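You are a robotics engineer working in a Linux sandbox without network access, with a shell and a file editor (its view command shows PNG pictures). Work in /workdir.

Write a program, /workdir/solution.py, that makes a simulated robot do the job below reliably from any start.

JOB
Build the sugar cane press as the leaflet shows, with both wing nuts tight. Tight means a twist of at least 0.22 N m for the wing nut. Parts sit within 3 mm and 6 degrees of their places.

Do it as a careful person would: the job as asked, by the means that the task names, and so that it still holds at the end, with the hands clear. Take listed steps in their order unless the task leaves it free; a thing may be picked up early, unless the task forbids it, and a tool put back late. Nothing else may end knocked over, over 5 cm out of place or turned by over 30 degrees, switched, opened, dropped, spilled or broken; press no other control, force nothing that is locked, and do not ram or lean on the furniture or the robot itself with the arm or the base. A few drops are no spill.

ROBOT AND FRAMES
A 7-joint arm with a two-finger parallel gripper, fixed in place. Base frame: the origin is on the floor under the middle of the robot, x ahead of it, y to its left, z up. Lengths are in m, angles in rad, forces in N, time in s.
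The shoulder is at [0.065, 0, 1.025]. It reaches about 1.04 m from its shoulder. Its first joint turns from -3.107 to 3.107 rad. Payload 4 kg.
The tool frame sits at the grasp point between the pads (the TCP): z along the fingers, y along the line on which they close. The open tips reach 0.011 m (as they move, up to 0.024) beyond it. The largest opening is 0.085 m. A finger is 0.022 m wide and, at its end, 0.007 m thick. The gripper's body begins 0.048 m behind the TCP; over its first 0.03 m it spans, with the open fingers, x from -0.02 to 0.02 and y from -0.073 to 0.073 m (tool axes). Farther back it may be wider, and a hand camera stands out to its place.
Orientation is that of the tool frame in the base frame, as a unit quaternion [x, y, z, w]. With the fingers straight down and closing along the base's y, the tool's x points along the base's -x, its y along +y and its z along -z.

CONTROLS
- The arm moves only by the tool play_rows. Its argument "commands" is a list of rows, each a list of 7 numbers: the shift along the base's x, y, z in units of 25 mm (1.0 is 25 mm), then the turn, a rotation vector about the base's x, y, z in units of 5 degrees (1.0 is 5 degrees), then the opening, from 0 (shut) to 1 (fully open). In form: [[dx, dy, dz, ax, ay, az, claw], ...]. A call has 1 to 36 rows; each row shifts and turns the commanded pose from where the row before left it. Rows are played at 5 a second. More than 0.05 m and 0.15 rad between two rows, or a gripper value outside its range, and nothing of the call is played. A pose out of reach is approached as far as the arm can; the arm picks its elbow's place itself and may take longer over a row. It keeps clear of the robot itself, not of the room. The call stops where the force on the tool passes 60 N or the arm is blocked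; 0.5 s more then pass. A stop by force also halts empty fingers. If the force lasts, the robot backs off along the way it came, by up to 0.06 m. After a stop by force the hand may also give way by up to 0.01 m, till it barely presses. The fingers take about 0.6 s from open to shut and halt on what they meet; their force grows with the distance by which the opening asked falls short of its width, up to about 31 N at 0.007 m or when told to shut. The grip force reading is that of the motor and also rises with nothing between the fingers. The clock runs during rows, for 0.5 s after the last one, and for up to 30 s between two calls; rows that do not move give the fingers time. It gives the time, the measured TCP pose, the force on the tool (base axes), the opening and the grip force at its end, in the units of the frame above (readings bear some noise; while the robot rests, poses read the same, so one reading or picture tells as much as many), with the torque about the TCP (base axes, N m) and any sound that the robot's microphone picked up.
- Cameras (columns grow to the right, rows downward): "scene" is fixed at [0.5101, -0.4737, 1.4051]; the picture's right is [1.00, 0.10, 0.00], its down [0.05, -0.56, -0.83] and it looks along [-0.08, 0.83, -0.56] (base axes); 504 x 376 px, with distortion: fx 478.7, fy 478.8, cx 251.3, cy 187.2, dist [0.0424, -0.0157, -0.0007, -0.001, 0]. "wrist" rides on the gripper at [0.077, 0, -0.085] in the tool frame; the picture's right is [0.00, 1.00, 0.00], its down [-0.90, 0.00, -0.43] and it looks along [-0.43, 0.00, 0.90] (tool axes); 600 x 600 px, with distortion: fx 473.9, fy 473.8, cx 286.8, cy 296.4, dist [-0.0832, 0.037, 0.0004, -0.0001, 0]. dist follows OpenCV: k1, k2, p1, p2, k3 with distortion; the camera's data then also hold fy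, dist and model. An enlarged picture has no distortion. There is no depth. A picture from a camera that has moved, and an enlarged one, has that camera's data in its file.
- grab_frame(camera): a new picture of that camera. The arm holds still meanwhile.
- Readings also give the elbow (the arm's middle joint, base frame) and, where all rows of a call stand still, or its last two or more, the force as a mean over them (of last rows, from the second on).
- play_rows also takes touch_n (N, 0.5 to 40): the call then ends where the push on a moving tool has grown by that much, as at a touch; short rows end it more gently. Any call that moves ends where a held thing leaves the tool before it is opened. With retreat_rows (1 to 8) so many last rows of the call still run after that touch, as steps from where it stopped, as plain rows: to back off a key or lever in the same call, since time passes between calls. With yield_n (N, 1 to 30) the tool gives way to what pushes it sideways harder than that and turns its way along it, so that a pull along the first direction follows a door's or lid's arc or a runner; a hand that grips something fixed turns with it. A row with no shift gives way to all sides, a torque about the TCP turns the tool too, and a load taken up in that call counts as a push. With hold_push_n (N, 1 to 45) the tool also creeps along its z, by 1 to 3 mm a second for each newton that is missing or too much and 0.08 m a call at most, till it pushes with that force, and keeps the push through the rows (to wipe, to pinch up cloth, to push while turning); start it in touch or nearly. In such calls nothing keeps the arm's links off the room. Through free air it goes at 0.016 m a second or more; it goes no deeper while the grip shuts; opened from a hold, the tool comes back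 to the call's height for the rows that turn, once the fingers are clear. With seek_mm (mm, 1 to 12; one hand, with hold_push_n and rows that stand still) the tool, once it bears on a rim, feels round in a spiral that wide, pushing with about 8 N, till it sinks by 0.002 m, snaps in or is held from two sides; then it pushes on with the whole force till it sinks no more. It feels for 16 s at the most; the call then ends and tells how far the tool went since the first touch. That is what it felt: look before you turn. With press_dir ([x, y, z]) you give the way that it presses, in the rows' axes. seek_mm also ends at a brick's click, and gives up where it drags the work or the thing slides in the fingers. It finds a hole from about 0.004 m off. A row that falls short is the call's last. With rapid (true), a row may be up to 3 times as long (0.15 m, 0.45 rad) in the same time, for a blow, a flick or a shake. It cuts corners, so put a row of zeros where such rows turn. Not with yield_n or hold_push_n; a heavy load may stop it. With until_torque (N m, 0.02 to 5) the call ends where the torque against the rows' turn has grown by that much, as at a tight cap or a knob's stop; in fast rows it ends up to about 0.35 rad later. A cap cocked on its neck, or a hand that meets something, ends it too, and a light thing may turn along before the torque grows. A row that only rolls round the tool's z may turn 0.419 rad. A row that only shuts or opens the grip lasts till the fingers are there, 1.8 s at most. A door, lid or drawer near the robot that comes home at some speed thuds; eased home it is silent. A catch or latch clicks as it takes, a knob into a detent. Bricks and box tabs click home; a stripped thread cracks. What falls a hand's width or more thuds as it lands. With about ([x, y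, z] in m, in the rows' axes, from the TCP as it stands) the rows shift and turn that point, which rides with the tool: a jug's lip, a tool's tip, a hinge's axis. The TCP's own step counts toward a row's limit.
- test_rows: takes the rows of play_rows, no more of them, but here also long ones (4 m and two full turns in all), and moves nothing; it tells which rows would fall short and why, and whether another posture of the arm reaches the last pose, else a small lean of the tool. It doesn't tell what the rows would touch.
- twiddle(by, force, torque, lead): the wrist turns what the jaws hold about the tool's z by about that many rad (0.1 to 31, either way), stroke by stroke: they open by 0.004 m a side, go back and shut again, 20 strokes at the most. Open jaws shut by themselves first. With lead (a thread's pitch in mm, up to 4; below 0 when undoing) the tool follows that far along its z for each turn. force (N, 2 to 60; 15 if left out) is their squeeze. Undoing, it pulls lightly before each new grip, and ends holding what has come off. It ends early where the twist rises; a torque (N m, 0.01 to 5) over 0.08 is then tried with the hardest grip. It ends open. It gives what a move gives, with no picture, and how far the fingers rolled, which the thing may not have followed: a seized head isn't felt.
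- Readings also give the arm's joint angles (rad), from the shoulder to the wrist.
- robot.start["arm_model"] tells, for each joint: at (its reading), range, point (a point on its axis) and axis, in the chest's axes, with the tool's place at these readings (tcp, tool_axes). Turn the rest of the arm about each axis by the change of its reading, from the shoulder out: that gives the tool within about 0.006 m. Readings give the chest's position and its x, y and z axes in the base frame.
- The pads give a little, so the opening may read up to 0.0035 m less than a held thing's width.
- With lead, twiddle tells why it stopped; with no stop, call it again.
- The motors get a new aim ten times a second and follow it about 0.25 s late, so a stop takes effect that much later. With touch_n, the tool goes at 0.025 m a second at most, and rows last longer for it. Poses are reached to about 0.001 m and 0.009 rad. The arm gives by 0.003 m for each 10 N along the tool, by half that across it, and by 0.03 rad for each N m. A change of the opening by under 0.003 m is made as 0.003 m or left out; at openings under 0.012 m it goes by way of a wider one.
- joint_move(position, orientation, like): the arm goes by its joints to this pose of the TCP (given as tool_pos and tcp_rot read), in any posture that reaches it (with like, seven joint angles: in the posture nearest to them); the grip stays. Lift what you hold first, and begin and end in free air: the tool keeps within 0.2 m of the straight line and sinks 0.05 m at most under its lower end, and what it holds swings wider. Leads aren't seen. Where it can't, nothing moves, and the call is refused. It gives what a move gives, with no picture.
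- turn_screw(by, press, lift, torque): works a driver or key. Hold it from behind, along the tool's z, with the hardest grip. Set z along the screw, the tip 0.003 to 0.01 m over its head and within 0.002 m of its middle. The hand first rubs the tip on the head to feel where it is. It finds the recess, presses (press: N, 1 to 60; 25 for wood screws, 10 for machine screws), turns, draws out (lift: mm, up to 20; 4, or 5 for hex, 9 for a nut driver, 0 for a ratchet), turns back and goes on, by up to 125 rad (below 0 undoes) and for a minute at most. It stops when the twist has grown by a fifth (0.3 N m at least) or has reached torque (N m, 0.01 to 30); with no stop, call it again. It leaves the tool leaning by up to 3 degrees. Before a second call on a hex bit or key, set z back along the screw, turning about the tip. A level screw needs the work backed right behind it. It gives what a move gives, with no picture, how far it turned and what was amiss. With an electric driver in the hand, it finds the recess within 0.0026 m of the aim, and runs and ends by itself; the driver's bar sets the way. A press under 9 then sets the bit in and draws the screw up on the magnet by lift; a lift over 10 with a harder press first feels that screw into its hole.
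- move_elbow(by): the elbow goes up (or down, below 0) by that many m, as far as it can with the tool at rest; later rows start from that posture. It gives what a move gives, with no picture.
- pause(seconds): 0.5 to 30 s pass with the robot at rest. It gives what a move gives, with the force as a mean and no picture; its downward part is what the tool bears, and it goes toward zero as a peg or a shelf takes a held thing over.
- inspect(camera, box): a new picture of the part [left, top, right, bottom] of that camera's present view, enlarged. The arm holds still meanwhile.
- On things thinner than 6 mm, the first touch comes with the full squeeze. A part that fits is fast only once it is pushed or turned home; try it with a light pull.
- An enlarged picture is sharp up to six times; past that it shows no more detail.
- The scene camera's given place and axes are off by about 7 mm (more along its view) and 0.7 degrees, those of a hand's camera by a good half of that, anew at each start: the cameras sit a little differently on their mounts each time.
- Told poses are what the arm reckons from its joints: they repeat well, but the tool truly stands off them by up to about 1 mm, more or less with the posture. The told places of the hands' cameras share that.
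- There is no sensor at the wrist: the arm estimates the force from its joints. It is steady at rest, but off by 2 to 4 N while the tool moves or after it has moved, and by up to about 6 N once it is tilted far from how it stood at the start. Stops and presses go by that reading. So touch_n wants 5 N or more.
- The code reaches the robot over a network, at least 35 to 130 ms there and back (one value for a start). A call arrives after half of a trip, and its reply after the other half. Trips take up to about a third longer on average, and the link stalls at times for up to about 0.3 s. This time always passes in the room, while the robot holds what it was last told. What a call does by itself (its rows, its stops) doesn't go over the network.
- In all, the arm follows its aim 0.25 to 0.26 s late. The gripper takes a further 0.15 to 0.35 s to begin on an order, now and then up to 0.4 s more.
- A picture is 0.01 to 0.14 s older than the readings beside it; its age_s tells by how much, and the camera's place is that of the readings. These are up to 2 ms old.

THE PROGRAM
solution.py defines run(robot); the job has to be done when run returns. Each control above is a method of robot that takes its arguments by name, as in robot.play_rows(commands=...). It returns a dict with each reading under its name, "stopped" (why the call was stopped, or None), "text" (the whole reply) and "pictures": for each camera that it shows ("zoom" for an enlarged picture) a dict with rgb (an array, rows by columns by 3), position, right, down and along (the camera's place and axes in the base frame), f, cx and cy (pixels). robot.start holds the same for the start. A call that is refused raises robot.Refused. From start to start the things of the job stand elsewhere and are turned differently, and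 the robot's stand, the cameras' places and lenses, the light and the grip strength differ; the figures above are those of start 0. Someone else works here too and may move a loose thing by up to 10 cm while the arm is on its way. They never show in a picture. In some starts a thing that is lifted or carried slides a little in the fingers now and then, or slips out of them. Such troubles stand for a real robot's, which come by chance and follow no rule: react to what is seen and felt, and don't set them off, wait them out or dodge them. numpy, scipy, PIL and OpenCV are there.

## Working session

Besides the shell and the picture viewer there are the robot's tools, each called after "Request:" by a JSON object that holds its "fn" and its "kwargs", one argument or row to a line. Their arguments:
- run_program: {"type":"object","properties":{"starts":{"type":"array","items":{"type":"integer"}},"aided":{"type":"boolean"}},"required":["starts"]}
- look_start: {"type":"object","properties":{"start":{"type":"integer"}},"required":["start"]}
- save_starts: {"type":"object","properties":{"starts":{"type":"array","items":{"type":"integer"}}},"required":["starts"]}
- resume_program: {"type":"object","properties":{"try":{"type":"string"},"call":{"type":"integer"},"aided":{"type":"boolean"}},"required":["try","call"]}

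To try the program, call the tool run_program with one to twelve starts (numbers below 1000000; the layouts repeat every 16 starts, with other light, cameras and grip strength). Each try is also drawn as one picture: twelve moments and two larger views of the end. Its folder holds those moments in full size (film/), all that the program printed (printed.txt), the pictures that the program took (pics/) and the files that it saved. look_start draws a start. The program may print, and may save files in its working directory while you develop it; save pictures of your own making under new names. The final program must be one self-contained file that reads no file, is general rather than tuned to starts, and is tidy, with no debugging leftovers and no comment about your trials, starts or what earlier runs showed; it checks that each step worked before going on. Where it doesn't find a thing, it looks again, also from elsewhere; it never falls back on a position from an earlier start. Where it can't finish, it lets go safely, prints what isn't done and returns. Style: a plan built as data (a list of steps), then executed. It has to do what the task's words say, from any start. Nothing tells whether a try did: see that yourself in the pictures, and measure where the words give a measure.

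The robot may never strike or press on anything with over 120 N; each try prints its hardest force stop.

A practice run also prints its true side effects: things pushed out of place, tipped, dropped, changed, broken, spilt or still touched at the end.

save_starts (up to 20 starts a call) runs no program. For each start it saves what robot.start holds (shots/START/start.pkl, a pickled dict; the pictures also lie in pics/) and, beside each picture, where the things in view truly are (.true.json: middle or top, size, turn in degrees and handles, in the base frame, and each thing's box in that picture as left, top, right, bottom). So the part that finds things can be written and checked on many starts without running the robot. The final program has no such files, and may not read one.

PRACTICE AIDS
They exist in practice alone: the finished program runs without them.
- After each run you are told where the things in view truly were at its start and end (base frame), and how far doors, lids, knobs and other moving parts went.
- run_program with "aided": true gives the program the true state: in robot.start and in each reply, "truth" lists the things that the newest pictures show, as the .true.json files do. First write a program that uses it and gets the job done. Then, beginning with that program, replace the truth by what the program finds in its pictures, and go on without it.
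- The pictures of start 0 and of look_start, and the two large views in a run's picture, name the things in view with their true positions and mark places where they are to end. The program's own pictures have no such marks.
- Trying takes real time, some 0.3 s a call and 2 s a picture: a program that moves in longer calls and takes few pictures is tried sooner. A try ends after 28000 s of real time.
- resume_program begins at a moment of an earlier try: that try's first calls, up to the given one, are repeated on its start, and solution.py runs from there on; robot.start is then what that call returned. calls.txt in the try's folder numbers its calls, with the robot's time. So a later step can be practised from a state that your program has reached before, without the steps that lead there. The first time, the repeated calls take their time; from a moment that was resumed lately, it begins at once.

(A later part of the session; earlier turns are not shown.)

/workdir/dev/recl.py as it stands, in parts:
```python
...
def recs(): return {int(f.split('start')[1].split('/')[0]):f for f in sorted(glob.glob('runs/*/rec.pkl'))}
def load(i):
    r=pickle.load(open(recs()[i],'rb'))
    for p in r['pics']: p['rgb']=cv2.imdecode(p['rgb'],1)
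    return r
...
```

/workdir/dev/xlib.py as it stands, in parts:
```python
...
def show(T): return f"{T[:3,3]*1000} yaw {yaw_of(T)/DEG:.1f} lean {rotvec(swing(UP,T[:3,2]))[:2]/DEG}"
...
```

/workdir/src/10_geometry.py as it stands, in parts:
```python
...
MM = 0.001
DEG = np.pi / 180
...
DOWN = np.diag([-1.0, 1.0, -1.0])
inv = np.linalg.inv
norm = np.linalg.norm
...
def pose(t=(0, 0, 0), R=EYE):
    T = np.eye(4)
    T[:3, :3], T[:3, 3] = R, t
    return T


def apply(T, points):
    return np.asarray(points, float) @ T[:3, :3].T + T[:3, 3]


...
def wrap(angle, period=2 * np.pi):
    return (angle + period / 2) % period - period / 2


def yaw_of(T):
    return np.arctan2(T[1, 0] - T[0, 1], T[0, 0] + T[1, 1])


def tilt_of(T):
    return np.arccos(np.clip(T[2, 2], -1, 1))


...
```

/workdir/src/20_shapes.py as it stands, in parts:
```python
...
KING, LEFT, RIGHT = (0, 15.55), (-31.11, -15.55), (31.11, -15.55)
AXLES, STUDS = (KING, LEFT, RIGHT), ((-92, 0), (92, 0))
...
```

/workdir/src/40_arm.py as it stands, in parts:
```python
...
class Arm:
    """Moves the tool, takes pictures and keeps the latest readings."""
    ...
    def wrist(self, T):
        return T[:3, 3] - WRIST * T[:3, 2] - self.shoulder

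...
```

```bash
cd /workdir && cat dev/xlib.py dev/x2.py dev/x3.py dev/x4.py dev/rec.py dev/recl.py dev/s1.py dev/s2.py dev/tools.py dev/build.py dev/env.py
```

```text
import pickle, time, os
np.set_printoptions(precision=2,suppress=True,linewidth=170)
KINDS={'red press base':'base','brass bush':'bush','fluted roller':'roller','iron gear':'gear','red top plate':'plate','turning bar':'bar','wing nut':'nut'}
def from_truth(t):
    k=KINDS[t['name']]; R=rz(t['yaw']*DEG); sh=SHAPES[k]
    th=Thing(k,pose(np.array(t['centre'])-R@sh.middle,R)); th.tilt=t['tilt']
    if k=='base': th.T[2,3]=0.758
    return th
def show(T): return f"{T[:3,3]*1000} yaw {yaw_of(T)/DEG:.1f} lean {rotvec(swing(UP,T[:3,2]))[:2]/DEG}"
def draw(view,things,others=()):
    im=view.rgb.copy()
    for th in things:
        p,t=view.edges_of(th,[o for o in list(things)+list(others) if o is not th])
        for u in view.project(apply(th.T,p)): cv2.circle(im,tuple(np.round(u*16).astype(int)),14,(0,255,255) if th.kind in('base','plate','bar') else (255,0,255),-1,cv2.LINE_AA,4)
    return im
NSAVE=[0]
def snap(view,things,tag,others=()):
    NSAVE[0]+=1; cv2.imwrite(f'v{NSAVE[0]:03d}_{tag}.jpg',draw(view,things,others)[...,::-1])
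def nearest(seat,T,folds):
    d=yaw_of(inv(seat)@T)
    return seat@pose(R=rz(d-wrap(d,2*np.pi/folds) if folds else d))
class X:
    def __init__(s,robot):
        s.r=robot; s.arm=Arm(robot); s.views=[]
        ths=[from_truth(t) for t in robot.start['truth'] if t['name'] in KINDS]
        pl=[t for t in ths if t.kind=='plate'][0]
        B=pl.T@pose([-0.27,-0.115,0]); B[2,3]=0.752
        s.bench=Bench(Thing('board',B)); s.base=[t for t in ths if t.kind=='base'][0]
        s.bench.built=[s.base]; s.bench.loose=[t for t in ths if t is not s.base]; s.hold=None
    def save(s,name):
        a=s.arm; d=dict(s.__dict__); d.pop('r'); d.pop('arm'); d.pop('views')
        pack=lambda t:(t.kind,t.T,getattr(t,'tilt',0))
        st=dict(arm={k:v for k,v in a.__dict__.items() if k not in('robot','state','camera')},err=a.camera.error,B=s.bench.board.T,built=[pack(t) for t in s.bench.built],loose=[pack(t) for t in s.bench.loose],hold=s.hold and pack(s.hold),width=getattr(s,'width',0))
        pickle.dump(st,open(name+'.pkl','wb')); print('SAVED',name,'t',a.state['time_s'])
    @classmethod
    def load(c,robot,f):
        st=pickle.load(open(f,'rb')); s=c.__new__(c); s.r=robot; s.views=[]
        a=s.arm=Arm.__new__(Arm); a.__dict__.update(st['arm']); a.robot=robot; a.state=robot.start; a.camera=Camera(); a.camera.error=st['err']
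        def un(p): t=Thing(p[0],p[1]); t.tilt=p[2]; return t
        s.bench=Bench(Thing('board',st['B'])); s.bench.built=[un(p) for p in st['built']]; s.bench.loose=[un(p) for p in st['loose']]; s.base=s.bench.built[0]; s.hold=st['hold'] and un(st['hold']); s.width=st['width']
        return s
    def say(s,tag):
        st=s.arm.state; print(f"  [{st['time_s']:.1f}] {tag}: z {st['tool_pos'][2]*1000:.1f} F {np.array(st['ft_force'])} M {np.array(st['ft_torque'])} gap {st['finger_gap']*1000:.1f} gf {st['grip_force']} q3 {s.arm.q[2]:.2f} q7 {s.arm.q[6]:.2f} stop={(st['stopped'] or '')[:60]}", {k:v for k,v in st.items() if k in('sound','sounds')} or '')
    def go(s,T):
        load=apply(s.hold.T,s.hold.shape.points[::3]) if s.hold else np.zeros((0,3))
        if s.arm.follow(*route(s.arm,s.bench,T,load)): s.say('travel')
    def look(s,th,r=None,tag=''):
        v=s.arm.look(th.middle,r or th.shape.radius*1.25+0.004); s.views.append((tag,th.kind,th.T.copy(),v.rgb,v.f,v.centre,v.told,s.arm.T,s.arm.gap,s.arm.camera.error)); return v
    def dump(s): pickle.dump(s.views,open('views.pkl','wb'))
    def calibrate(s):
        a=s.arm; c=s.base.middle; az=np.arctan2(c[1],c[0]-0.06); V=[]
        T=a.T; T[2,3]=1.1; a.follow(T)
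        for h,p,sd in ((50,45,0.06),(110,15,-0.06),(180,-10,0.06),(250,15,0.06),(310,45,-0.06)):
            R=rz(az+h*DEG)@ry(-(p-25.4)*DEG)@DOWN
            T=a.within_reach(pose(c-0.32*R@a.mount[:3,2]-R@a.mount[:3,3]+sd*R[:,1],R))
            print(h,a.reaches(T),a.joints(T))
            if not V: a.jump(T)
            else: s.go(T)
            V.append(s.look(s.base,0.15,'cal'))
        calibrate(a.camera,s.base,V); print([show(inv(s.base.T)@fit(Thing('base',s.base.T),[v],(3,1.5)).T) for v in V]); print('cal',show(s.base.T),a.camera.error[:3,3]*1000,rotvec(a.camera.error)/DEG)
        for v in V: snap(v,[s.base],'cal')
    def plan(s,part,seat,pitches=(0,)):
        h,w,d,hs=GRIPS[part.kind][0]; out=[]; f=part.shape.folds
        for hd in (hs if hs is not None else range(0,360,15)):
          for p in pitches:
            g=Grip(h*MM,w*MM,d*MM,hd*DEG,p*DEG); T=part.T@g.T
            if not fits(s.arm,s.bench,T,g.width,part): continue
            for k in range(1 if part.kind=="plate" else f or 24):
                S=seat@pose(R=rz(k*2*np.pi/(f or 24)))
                out.append((abs(s.arm.joints(T)[6])*0.5+abs(abs(s.arm.joints(S@g.T)[6])-1.2)+abs(p)*0.1,g,S))
        for c,g,S in sorted(out,key=lambda o:o[0]):
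            if fits(s.arm,s.bench,S@g.T,g.width,part,3*MM): return g,S
        print('NO PLAN',len(out))
    def pick(s,part,g,squeeze=0):
        a=s.arm; a.asked_gap=min(OPEN,g.width+2*PLAY); V=[]; T0=part.T.copy()
        for up,reach in ((0.10,(6,3,1.5)),(0.035,(2,1))):
            T=part.T@g.T; H=a.within_reach(shifted(T,way_out(T)*up))
            s.go(H) if up>0.05 else a.follow(H)
            V.append(s.look(part,tag='pick')); fit(part,V,reach,s.bench.around(part))
            print(' look',part.kind,f'{part.score:.2f}',show(inv(T0)@part.T))
        snap(V[-1],[part],'pick')
        T=part.T@g.T; a.follow(T,step=0.005,touch_n=10); s.say('down'); print('  err',show(inv(T)@a.T))
        a.grip(squeeze); s.say('grip'); s.width=g.width
        s.hold=Thing(part.kind,inv(a.T)@part.T); s.bench.loose.remove(part)
        a.follow(shifted(a.T,way_out(T)*0.03),step=0.015); s.say('lift'); s.inhand('lifted')
    def inhand(s,tag='hand',reach=(3,1.5,0.8)):
        a=s.arm; th=Thing(s.hold.kind,a.T@s.hold.T); v=s.look(th,tag=tag); fit(th,[v],reach)
        new=inv(a.T)@th.T; print(' inhand',f'{th.score:.2f}','shift in tool',(apply(new,th.shape.middle)-s.hold.middle)*1000,'turn',rotvec(new@inv(s.hold.T))/DEG); s.hold.T=new; snap(v,[th],tag); return th
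    def rebase(s,tag='base'):
        a=s.arm; held=[Thing(s.hold.kind,a.T@s.hold.T)] if s.hold else []
        v=s.look(s.base,0.1,tag); T0=s.base.T.copy(); fit(s.base,[v],(3,1.5,0.8),held+s.bench.around(s.base),LEVEL); print(' base',f'{s.base.score:.2f}',show(inv(T0)@s.base.T)); snap(v,[s.base],tag,held+s.bench.around(s.base))
        for t in s.bench.built[1:]: t.T=s.base.T@inv(T0)@t.T
    def aim(s,S,entry,seat_of,target=None,side=0):
        a=s.arm; T=shifted(S,UP*(entry+0.055))@inv(s.hold.T); T=shifted(T,T[:3,1]*side); s.go(T)
        held=s.inhand(); s.rebase()
        if target:
            T0=target.T.copy(); at=apply(target.T,[0,0,0.112]); v=a.look(at,0.025); s.views.append(('aim',target.kind,target.T.copy(),v.rgb,v.f,v.centre,v.told,a.T,a.gap,a.camera.error))
            fit(target,[v],(2,1,0.5),[held]+s.bench.around(target),RESTING); print(' target',f'{target.score:.2f}',show(inv(T0)@target.T)); snap(v,[target],'aim',[held]+s.bench.around(target))
        return nearest(seat_of(),held.T,held.shape.folds)
    def insert(s,S,entry,off=(0,0,0),touch=8,over=0.002):
        a=s.arm; T=shifted(S@inv(s.hold.T),np.array(off)*MM)
        a.follow(shifted(T,UP*(entry+0.010))); a.follow(shifted(T,UP*(entry+0.002)),step=0.004); print('  above',(a.T[:3,3]-T[:3,3])*1000); s.say('above')
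        a.follow(shifted(T,-UP*over),step=0.002,touch_n=touch); s.say('lowered'); print('  left',(a.T[:3,3]-T[:3,3])*1000)
        return a.T[2,3]-T[2,3]
    def release(s,S,play=0.003,look=True):
        a=s.arm; a.grip(s.width+2*play); s.say('open'); th=Thing(s.hold.kind,S); s.hold=None
        a.follow(shifted(a.T,way_out(a.T)*0.05),step=0.02); s.say('away'); s.bench.built.append(th)
        if look:
            v=s.look(th,tag='check'); fit(th,[v],(3,1.5,0.8),s.bench.around(th)); print(' CHECK',th.kind,f'{th.score:.2f}',show(inv(S)@th.T)); snap(v,[th],'check',s.bench.around(th))
        return th
    def seat(s,at,z,yaw=0): return s.base.T@pose([at[0]*MM,at[1]*MM,z*MM],rz(yaw*DEG))
    def next(s,kind): return min((t for t in s.bench.loose if t.kind==kind),key=lambda t:t.tilt+norm(t.middle[:2]))
def seek(x,S,entry,mm=3,push=10):
    a=x.arm; T=S@inv(x.hold.T)
    a.call('play_rows',commands=[[0,0,0,0,0,0,0]]*2,hold_push_n=push,seek_mm=mm); x.say('seek'); print(a.state['text'][:400]); print('  left',(a.T[:3,3]-T[:3,3])*1000)
def run(robot):
    x=X.load(robot,'/workdir/runs/016_start6/bushes.pkl'); a=x.arm; rollers=[t for t in x.bench.built if t.kind=='roller']
    x.bench.built.pop(); b=Thing('bush',pose([0.614,0.247,0.752])); b.tilt=0; x.bench.loose.append(b)
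    try:
        for r,at,off in ((rollers[2],RIGHT,(0,1.5,0)),):
            p=x.next('bush'); print('== top bush',at,off); g,S=x.plan(p,x.seat(at,99.9)); x.pick(p,g)
            S=x.aim(S,0.0467,lambda:x.seat(at,99.9),r); print('  roller in base',show(inv(x.base.T)@r.T))
            left=x.insert(S,0.0467,off,touch=15,over=0.003)
            if left>0.005: x.insert(S,0.0467,touch=15)
            x.release(S)
        x.save('bushes')
        for r,at,offs in zip(rollers[:2],AXLES,(((0.7,0,0),(0,0,0)),((0,1.2,0),))):
            p=x.next('gear'); print('== gear',at); seat=lambda:r.T@pose([0,0,0.1009]); g,S=x.plan(p,seat()); x.pick(p,g)
            S=x.aim(S,0.0271,seat,r); print('  roller in base',show(inv(x.base.T)@r.T))
            for off in offs:
                print(off); left=x.insert(S,0.0271,off,touch=10,over=0.003)
                if left<0.02: break
            else: seek(x,S,0.0271); a.follow(S@inv(x.hold.T),step=0.002,touch_n=12); x.say('rest')
            x.release(S)
        x.save('gears')
    finally: x.dump()
def run(robot):
    x=X.load(robot,'/workdir/runs/017_start6/gears.pkl'); a=x.arm; rollers=[t for t in x.bench.built if t.kind=='roller']
    x.bench.built.pop(); x.bench.built.pop(-2); king=x.bench.built[-1]
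    g=Thing('gear',pose([0.43,-0.418,0.752],rz(-102*DEG))); g.tilt=0; x.bench.loose.append(g)
    try:
        r=rollers[1]; p=g; seat=lambda:r.T@pose([0,0,0.1009]); gr,S=x.plan(p,seat()); x.pick(p,gr)
        if a.gap<0.04: return
        S=x.aim(S,0.0271,seat,r); print('  roller in base',show(inv(x.base.T)@r.T))
        if a.gap<0.04: return
        held=Thing('gear',a.T@x.hold.T); v=x.look(king,tag='king'); fit(king,[v],(2,1,0.5),[held]+x.bench.around(king),RESTING); print('king',king.score,show(inv(x.base.T)@king.T)); snap(v,[king],'king',[held])
        T=S@inv(x.hold.T)
        a.follow(shifted(T,UP*0.037)); a.follow(shifted(T,UP*0.029),step=0.004); x.say('above')
        a.follow(shifted(T,UP*0.015),step=0.002,touch_n=10); x.say('engaged'); print('  left',(a.T[:3,3]-T[:3,3])*1000)
        d=wrap(11.25*DEG-yaw_of(inv(x.base.T)@king.T)-yaw_of(inv(x.base.T)@S),22.5*DEG); print('turn',d/DEG)
        S=S@pose(R=rz(d)); T=S@inv(x.hold.T)
        a.follow(shifted(T,UP*0.015)); x.say('turned'); x.inhand(); x.save('mesh')
        a.follow(shifted(T,-UP*0.003),step=0.002,touch_n=10); x.say('lowered'); print('  left',(a.T[:3,3]-T[:3,3])*1000)
        x.release(S); x.save('gear2')
        p=x.next('bar'); seat=lambda:x.seat(KING,131.5,yaw_of(inv(x.base.T)@king.T)/DEG-round(yaw_of(inv(x.base.T)@king.T)/DEG/90)*90)
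        gr,S=x.plan(p,seat()); x.pick(p,gr)
        if a.gap<0.01: return
        S=x.aim(S,0.015,seat,rollers[0],0.025); print('  roller in base',show(inv(x.base.T)@rollers[0].T))
        S[:2,3]=rollers[0].T[:2,3]
        x.insert(S,0.015,touch=10,over=0.003); x.release(S); x.save('bar')
    finally: x.dump()
def run(robot):
    x=X.load(robot,'/workdir/runs/019_start6/gear2.pkl'); a=x.arm; rollers=[t for t in x.bench.built if t.kind=='roller']
    king=[t for t in x.bench.built if t.kind=='gear'][0]; SLACK['bar']=0.0005
    try:
        p=x.next('bar'); seat=lambda:x.seat(KING,131.5,yaw_of(inv(x.base.T)@king.T)/DEG-round(yaw_of(inv(x.base.T)@king.T)/DEG/90)*90)
        gr,S=x.plan(p,seat()); x.pick(p,gr)
        if a.gap<0.01: return
        S=x.aim(S,0.015,seat,rollers[0],0.025); print('  roller in base',show(inv(x.base.T)@rollers[0].T))
        S[:2,3]=rollers[0].T[:2,3]
        x.insert(S,0.015,touch=10,over=0.003); x.release(S); x.save('bar')
    finally: x.dump()
import pickle
def run(robot):
    a=Arm(robot); b=find_board([straightened(robot.start['pictures']['scene'])]); bench=Bench(b); out=dict(start=robot.start,pics=[],truth={})
    def keep(z,tag,truth):
        out['pics'].append(dict(z,rgb=cv2.imencode('.jpg',z['rgb'],[cv2.IMWRITE_JPEG_QUALITY,98,cv2.IMWRITE_JPEG_SAMPLING_FACTOR,cv2.IMWRITE_JPEG_SAMPLING_FACTOR_444])[1],tag=tag,tool=a.T,gap=a.gap))
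        for t in truth or []: out['truth'][(t['name'],tuple(np.round(t['centre'],2)))]=t
    a.follow(*column(a,a.T,1.12)); first=True
    for n,(x,d) in enumerate([(-0.36,(0,0.2)),(0,(0,0.2)),(0.36,(0,0.2)),(0.3,(0.5,0.1)),(0.03,(-0.5,0.15)),(-0.3,(-0.4,0.1))]):
        T=vantage(a,bench,apply(b.T,[x,0.03,0]),b.T[:3,:3]@[*d,-1],0.47)
        if first: a.jump(T); first=False
        else: a.follow(*route(a,bench,T))
        r=robot.inspect(camera='wrist',box=[0,0,600,600]); keep(r['pictures']['zoom'],(n,'whole'),r.get('truth'))
        for i in range(3):
            for j in range(3):
                r=robot.inspect(camera='wrist',box=[i*190,j*190,i*190+220,j*190+220]); keep(r['pictures']['zoom'],(n,'tile'),r.get('truth'))
    pickle.dump(out,open('rec.pkl','wb'))
exec(open('dev/env.py').read())
KINDS={'red press base':'base','brass bush':'bush','fluted roller':'roller','iron gear':'gear','red top plate':'plate','turning bar':'bar','wing nut':'nut'}
def recs(): return {int(f.split('start')[1].split('/')[0]):f for f in sorted(glob.glob('runs/*/rec.pkl'))}
def load(i):
    r=pickle.load(open(recs()[i],'rb'))
    for p in r['pics']: p['rgb']=cv2.imdecode(p['rgb'],1)
    return r
def truth(r):
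    out=[]
    for t in r['truth'].values():
        if t['name'] in KINDS: out.append(dict(t,kind=KINDS[t['name']],c=np.array(t['centre'])))
    return out
def views(r,cam,what='whole'): return [View(p,cam,Thing('hand',p['tool'],hand_shape(round(p['gap']/MM)))) for p in r['pics'] if p['tag'][1]==what]
def crop(r,n,cam,point,radius,size=600):
    "emulates an enlarged picture from station n"
    ps=[p for p in r['pics'] if p['tag'][0]==n]; W=View(ps[0],cam,Thing('hand',ps[0]['tool'],hand_shape(round(ps[0]['gap']/MM))))
    if point is None: return W
    half=np.clip(radius/W.pixel_size(point),50,300); mid=np.clip(W.project(point),half,600-half); s=size/2/half
    f=W.f*s; c=(W.centre-mid+half)*s; out=np.zeros((size,size,3),np.uint8)
    tiles=sorted(ps[1:],key=lambda p:-norm(View(p,cam).project(point)-300))
    for p in [ps[0]]+tiles:
        v=View(p,cam); H=np.array([[f,0,c[0]],[0,f,c[1]],[0,0,1]])@W.told[:3,:3].T@v.told[:3,:3]@inv([[v.f,0,v.centre[0]],[0,v.f,v.centre[1]],[0,0,1]])
        m=cv2.warpPerspective(np.pad(np.ones((592,592),np.uint8),4),H,(size,size),flags=cv2.INTER_NEAREST)>0
        if p is ps[0]: m[:]=True
        out[m]=cv2.warpPerspective(v.rgb,H,(size,size),flags=cv2.INTER_CUBIC)[m]
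    return View(dict(ps[0],rgb=out,f=f,cx=c[0],cy=c[1]),cam,W.hand)
exec(open('dev/recl.py').read())
from multiprocessing import Pool
cv2.setNumThreads(1)
def prep(i):
    r=load(i); cam=Camera(); W=views(r,cam); cam.balance(W[1]); sc=straightened(r['start']['pictures']['scene'])
    board=find_board([sc]); leaf=find_leaflet(board,[sc]); tr=truth(r); tb=[t for t in tr if t['kind']=='base'][0]
    base=search([W[1]],'base',W[1].project(tb['c']+[0.03,0.02,-0.04]),board.T[2,3],[])
    R=rz(tb['yaw']*DEG); T=pose(np.r_[(tb['c']-R@[0,-0.010,0])[:2],0.7575],R)
    obs=[]
    for v in W:
        b=fit(Thing('base',base.T),[v],(14,7,3,1.5))
        if filling(v,b,[])[1]>0.5 and b.score>0.5: obs.append((v.told,inv(v.T)@b.T))
    mk=np.array([[.1,0,.03],[-.1,0,.03],[0,.06,.03],[0,-.06,.03]])
    x=least_squares(lambda x:np.concatenate([(apply(t@pose(x[:3],rot(x[3:6]))@o,mk)-apply(T@pose(R=rz(x[6])),mk)).ravel()/MM for t,o in obs]+[x[:3]/0.003,x[3:6]/0.005]),np.zeros(7),loss='soft_l1',x_scale=0.01).x
    cam.error=pose(x[:3],rot(x[3:6])); base.T=T@pose(R=rz(x[6]))
    board=find_board(W,0.752); l0=leaf.T.copy(); leaf=find_leaflet(board,W+[sc])
    s=f"{i} n {len(obs)} board {board.score:.2f} leaf {leaf.score:.2f} {show(inv(board.T)@leaf.T)[:34]} moved {norm(leaf.T[:2,3]-l0[:2,3])*1000:.0f}"
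    pickle.dump((cam.error,cam.cast,board.T,leaf.T,base.T),open(f'dev/prep{i}.pkl','wb'))
    return s
if __name__=='__main__':
    with Pool(2) as p: print('\n'.join(p.map(prep,list(recs()))))
exec(open('dev/recl.py').read())
from multiprocessing import Pool
cv2.setNumThreads(1)
class Fake:
    def look(s,point=None,radius=0): s.calls+=1; return crop(s.r,s.n,s.camera,point,radius)
def test(i):
    a=Fake(); a.r=r=load(i); a.camera=cam=Camera(); a.calls=0
    cam.error,cam.cast,B,L,T=pickle.load(open(f'dev/prep{i}.pkl','rb'))
    bench=Bench(Thing('board',B)); bench.fixed.append(Thing('leaflet',L)); sc=Scout(a,bench); t0=time.time(); bench.front=find_table_edge(bench.board,views(r,cam)); log=[f'{bench.front:.3f}']
    for a.n in (1,0,2,3,4,5):
        before=list(bench.loose); v=sc.scan(); log.append(f"{len(bench.loose)}"+''.join('-'+t.kind[:2] for t in before if t not in bench.loose))
    s=f"{i} {time.time()-t0:.0f}s looks {a.calls} {' '.join(log)} |"; left=bench.loose+bench.built; bad=[]
    for t in truth(r):
        c=[x for x in left if x.kind==t['kind'] and norm(x.middle-t['c'])<0.02]
        if not c: s+=f" MISS {t['kind']} {t['tilt']}"; bad.append((t['c'],None)); continue
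        x=c[0]; left.remove(x); e=norm(x.middle-t['c'])*1000; dt=tilt_of(x.T)/DEG-t['tilt']
        if e>5 or abs(dt)>10 or x.merit<0.25: s+=f" {x.kind}:e{e:.0f},t{t['tilt']}{dt:+.0f},m{x.merit:.2f}"; bad.append((t['c'],x))
    for x in left:
        s+=f" +{x.kind[:2]}{x.merit:.2f}"
        if x.kind!='nut' or x.merit<0.25 or sum(y.kind=='nut' for y in bench.loose)>2: bad.append((x.middle,x))
    W=views(r,cam); ims=[]
    for c,x in bad:
        n=min(range(6),key=lambda n:norm(W[n].project(c)-[300,220])); v=crop(r,n,cam,c,1.4*x.shape.radius if x else 0.06,300)
        im=draw(v,[x] if x else []); cv2.putText(im,f"{i} {x.kind if x else 'miss'}",(3,14),0,0.5,(255,255,0),1); ims.append(im)
    pickle.dump([(t.kind,t.T) for t in bench.loose],open(f'dev/found{i}.pkl','wb'))
    return s,ims
if __name__=='__main__':
    with Pool(2) as p: out=p.map(test,[int(x) for x in sys.argv[1:]] or list(recs()),1)
    for s,_ in out: print(s)
    ims=sum([o[1] for o in out],[])[:30]
    if ims: sheet(ims,cols=6)
import pickle, json, sys, time, glob
def draw(view,things,scale=1,others=()):
    im=cv2.resize(view.rgb,None,fx=scale,fy=scale,interpolation=cv2.INTER_CUBIC).copy()
    for th in things:
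        p,t=view.edges_of(th,[o for o in list(things)+list(others) if o is not th])
        for u in view.project(apply(th.T,p)): cv2.circle(im,tuple(np.round(((u+0.5)*scale-0.5)*16).astype(int)),14,(0,255,255) if th.kind in('base','plate','bar') else (255,0,255),-1,cv2.LINE_AA,4)
    return im
def sheet(ims,name='pics/m.png',cols=3):
    ims=list(ims); h=max(i.shape[0] for i in ims); w=max(i.shape[1] for i in ims)
    ims=[np.pad(i,((0,h-i.shape[0]),(0,w-i.shape[1]),(0,0))) for i in ims]
    while len(ims)%cols: ims.append(ims[0]*0)
    cv2.imwrite(name,np.vstack([np.hstack(ims[i:i+cols]) for i in range(0,len(ims),cols)])[...,::-1])
np.set_printoptions(precision=4,suppress=True,linewidth=160)
def load_views(f):
    out=[]
    for tag,kind,T,rgb,fl,c,told,tool,gap,err in pickle.load(open(f,'rb')):
        cam=Camera(); cam.error=err
        v=View(dict(rgb=rgb,f=fl,cx=c[0],cy=c[1],position=told[:3,3],right=told[:3,0],down=told[:3,1],along=told[:3,2]),cam,Thing('hand',tool,hand_shape(round(gap/MM))))
        v.tag,v.kind,v.guess,v.tool=tag,kind,T,tool; out.append(v)
    return out
def show(T): return f"{np.round(T[:3,3]*1000,2)} yaw {yaw_of(T)/DEG:.1f} lean {np.round(rotvec(swing(UP,T[:3,2]))[:2]/DEG,2)}"
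def edge_report(thing,views,reach=0.8):
    # mean outward offset (mm) for each circle of a lathe
    out={}
    for v in views:
        T=v.fitted; th=Thing(thing.kind,T,thing.shape); tr=Trace(v,th,reach*MM,())
        if not len(tr.points): continue
        gap,w,push=tr.match(2.5); p=tr.points; rad=unit(p*[1,1,0])@T[:3,:3].T
        for i in range(len(p)):
            key=(round(np.hypot(*p[i,:2])*1000,1),round(p[i,2]*1000,1))
            out.setdefault(key,[]).append((push[i]@rad[i]*MM,push[i]@T[:3,2]*MM,gap[i],w[i]))
    for k,a in sorted(out.items()):
        a=np.array(a)
        if len(a)<15*len(views)/3: continue
        J=a[:,:2]; w=a[:,3]; H=(J.T*w)@J; x=np.linalg.solve(H+1e-3*np.trace(H)*np.eye(2),J.T@(w*a[:,2]))
        print(k,len(a),f'w {w.mean():.2f} dr {x[0]:+.2f} dz {x[1]:+.2f}')
import sys,glob
# usage: build.py [extra files...]  -> solution.py ; 'upto=NN' limits the sources
args=sys.argv[1:]; upto=99
if args and args[0].startswith('upto='): upto=int(args.pop(0)[5:])
src=[f for f in sorted(glob.glob('/workdir/src/*.py')) if int(f.split('/')[-1][:2])<=upto]
txt=''.join(open(f).read() for f in src).rstrip()+'\n'
for f in args: txt+='\n\n'+open(f).read()
open('/workdir/solution.py','w').write(txt); compile(txt,'solution.py','exec'); print(len(txt.splitlines()),'lines')
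import glob as _g
for _f in sorted(_g.glob('/workdir/src/*.py'))+['/workdir/dev/tools.py']: exec(compile(open(_f).read(),_f,'exec'))
```

View /workdir/runs/004_start0/leaflet.png

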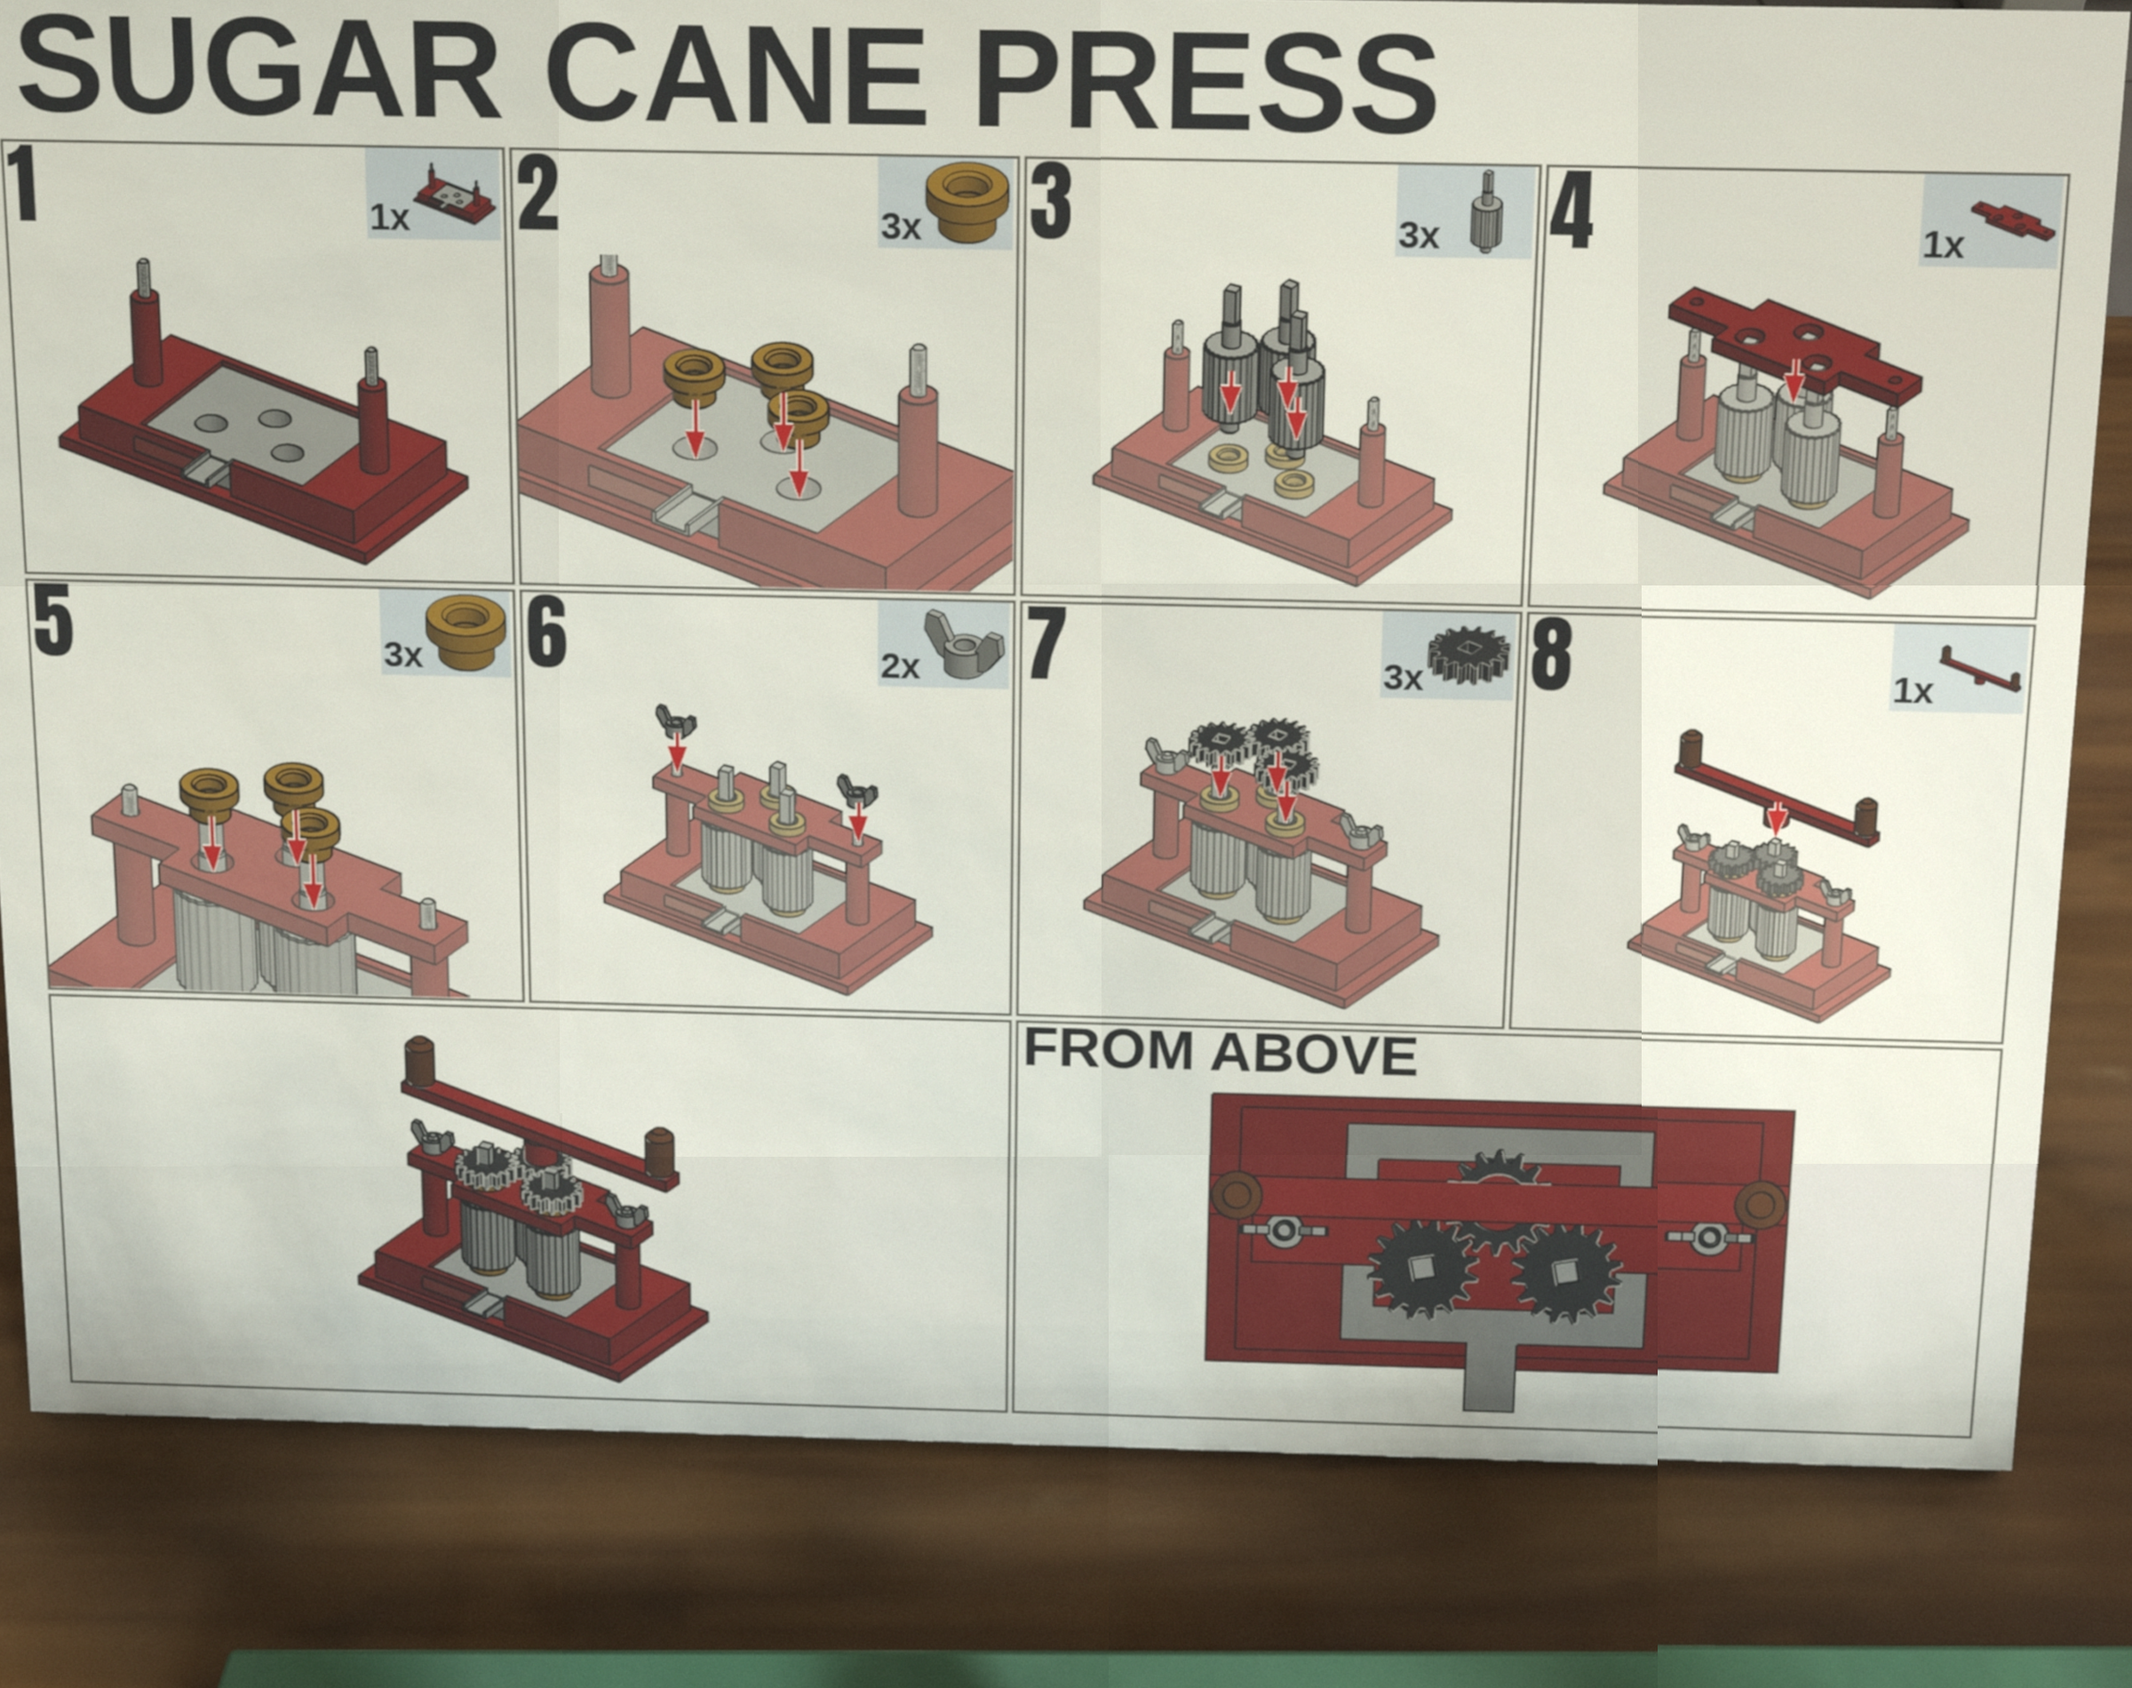

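View /workdir/start0/pics/000_scene.png

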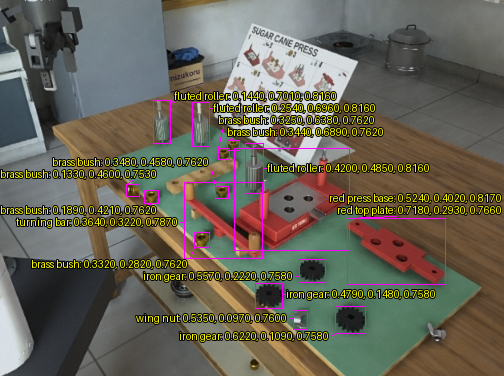

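```bash
cd /workdir && export OMP_NUM_THREADS=1 OPENBLAS_NUM_THREADS=1 && cat > dev/r1.py <<'E'
exec(open('dev/recl.py').read())
class R: 
    Refused=Exception
for i in recs():
    r=pickle.load(open(recs()[i],'rb')); rb=R(); rb.start=r['start']; a=Arm(rb)
    err,cast,B,L,T=pickle.load(open(f'dev/prep{i}.pkl','rb'))
    f=lambda at,z: norm(a.wrist(pose(apply(T,[at[0]*MM,at[1]*MM,z*MM]),DOWN)))
    s=f"{i-16:2d} low {max(f(x,53) for x in AXLES):.3f} roller {max(f(x,153+73) for x in AXLES):.3f} nut {max(f(x,145) for x in STUDS):.3f}/{max(f(x,145+69) for x in STUDS):.3f} bar {f(KING,175+70):.3f} base {show(inv(B)@T)[:40]} |"
    for k,P in pickle.load(open(f'dev/found{i}.pkl','rb')):
        if k in('plate','bar'):
            d=apply(P,[0,0,0])-a.shoulder; s+=f" {k} r {norm(d[:2]):.3f} ang {wrap(yaw_of(P)-np.arctan2(d[1],d[0]),np.pi)/DEG:.0f} z {P[2,3]:.3f} t {tilt_of(P)/DEG:.0f}"
    print(s)
E
python3 dev/r1.py; sed -n 1,3p runs/019_start6/calls.txt; ls runs | tail -5; ls runs/019_start6 | head -20
```

```text
 0 low 0.653 roller 0.699 nut 0.729/0.749 bar 0.675 base [45.58 54.16  5.5 ] yaw 93.6 lean [0. 0. | bar r 0.443 ang 89 z 0.753 t 0 plate r 0.721 ang -69 z 0.760 t 0
 1 low 0.628 roller 0.677 nut 0.650/0.673 bar 0.684 base [ 0.31 44.21  5.5 ] yaw 0.0 lean [-0.  0 | bar r 0.448 ang 82 z 0.753 t 0 plate r 0.704 ang -73 z 0.761 t 0
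 2 low 0.580 roller 0.632 nut 0.597/0.622 bar 0.640 base [ 1.   45.42  5.5 ] yaw -0.4 lean [-0. - | plate r 0.678 ang -68 z 0.758 t 0 bar r 0.397 ang 88 z 0.754 t 0
 3 low 0.527 roller 0.584 nut 0.546/0.574 bar 0.593 base [ 0.4  45.06  5.5 ] yaw -0.0 lean [-0. - | plate r 0.629 ang -66 z 0.761 t 0 bar r 0.343 ang 88 z 0.754 t 0
 4 low 0.585 roller 0.637 nut 0.626/0.650 bar 0.645 base [-49.37  45.12   5.5 ] yaw -5.6 lean [-0 | plate r 0.652 ang -72 z 0.760 t 0 bar r 0.396 ang 80 z 0.753 t 0
 5 low 0.572 roller 0.624 nut 0.605/0.630 bar 0.633 base [-0.34 44.38  5.5 ] yaw -0.1 lean [-0.   | bar r 0.394 ang 72 z 0.753 t 0 plate r 0.624 ang -76 z 0.761 t 0
 6 low 0.463 roller 0.526 nut 0.492/0.522 bar 0.536 base [-0.53 45.48  5.5 ] yaw 0.3 lean [-0. -0 | plate r 0.594 ang -58 z 0.762 t 0 bar r 0.278 ang -82 z 0.756 t 0
 7 low 0.523 roller 0.580 nut 0.562/0.588 bar 0.589 base [-0.16 45.51  5.5 ] yaw -0.3 lean [-0. - | bar r 0.347 ang 69 z 0.754 t 0 plate r 0.575 ang -75 z 0.761 t 0
 8 low 0.520 roller 0.578 nut 0.539/0.566 bar 0.587 base [-13.64  99.74   5.5 ] yaw 9.4 lean [-0. | bar r 0.283 ang 76 z 0.755 t 0 plate r 0.542 ang -69 z 0.763 t 0
 9 low 0.539 roller 0.594 nut 0.575/0.601 bar 0.603 base [ 1.29 46.15  5.5 ] yaw -0.5 lean [-0.   | bar r 0.361 ang 71 z 0.754 t 0 plate r 0.594 ang -75 z 0.763 t 0
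10 low 0.571 roller 0.624 nut 0.605/0.630 bar 0.632 base [ 0.28 46.14  5.5 ] yaw -0.1 lean [-0. - | bar r 0.393 ang 72 z 0.755 t 0 plate r 0.623 ang -76 z 0.760 t 0
11 low 0.530 roller 0.586 nut 0.549/0.576 bar 0.595 base [-0.89 45.14  5.5 ] yaw -0.0 lean [-0. - | plate r 0.633 ang -65 z 0.762 t 0 bar r 0.346 ang 88 z 0.755 t 0
12 low 0.543 roller 0.598 nut 0.566/0.592 bar 0.576 base [11.85 47.22  5.5 ] yaw -161.5 lean [-0. | bar r 0.362 ang 72 z 0.755 t 0 plate r 0.594 ang -75 z 0.762 t 0
13 low 0.536 roller 0.592 nut 0.619/0.644 bar 0.581 base [-64.8   53.46   5.5 ] yaw 86.0 lean [-0 | plate r 0.610 ang -66 z 0.760 t 0 bar r 0.326 ang 86 z 0.752 t 0
14 low 0.467 roller 0.530 nut 0.504/0.533 bar 0.540 base [-0.93 44.46  5.5 ] yaw -0.0 lean [-0.   | plate r 0.617 ang -55 z 0.761 t 0 bar r 0.287 ang -74 z 0.753 t 0
15 low 0.530 roller 0.586 nut 0.557/0.584 bar 0.595 base [ 0.44 45.32  5.5 ] yaw 0.2 lean [-0.  0 | plate r 0.610 ang -70 z 0.760 t 0 bar r 0.481 ang -29 z 0.756 t 0
1 1.0 s play_rows
2 4.5 s joint_move
3 4.6 s inspect
023_start27
023_start28
023_start29
023_start30
023_start31
calls.txt
film
film.png
gear2.pkl
mesh.pkl
pics
printed.txt
solution.py
v001_pick.jpg
v002_lifted.jpg
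v003_hand.jpg
v004_base.jpg
v005_aim.jpg
v006_king.jpg
v007_hand.jpg
v008_check.jpg
views.pkl
```

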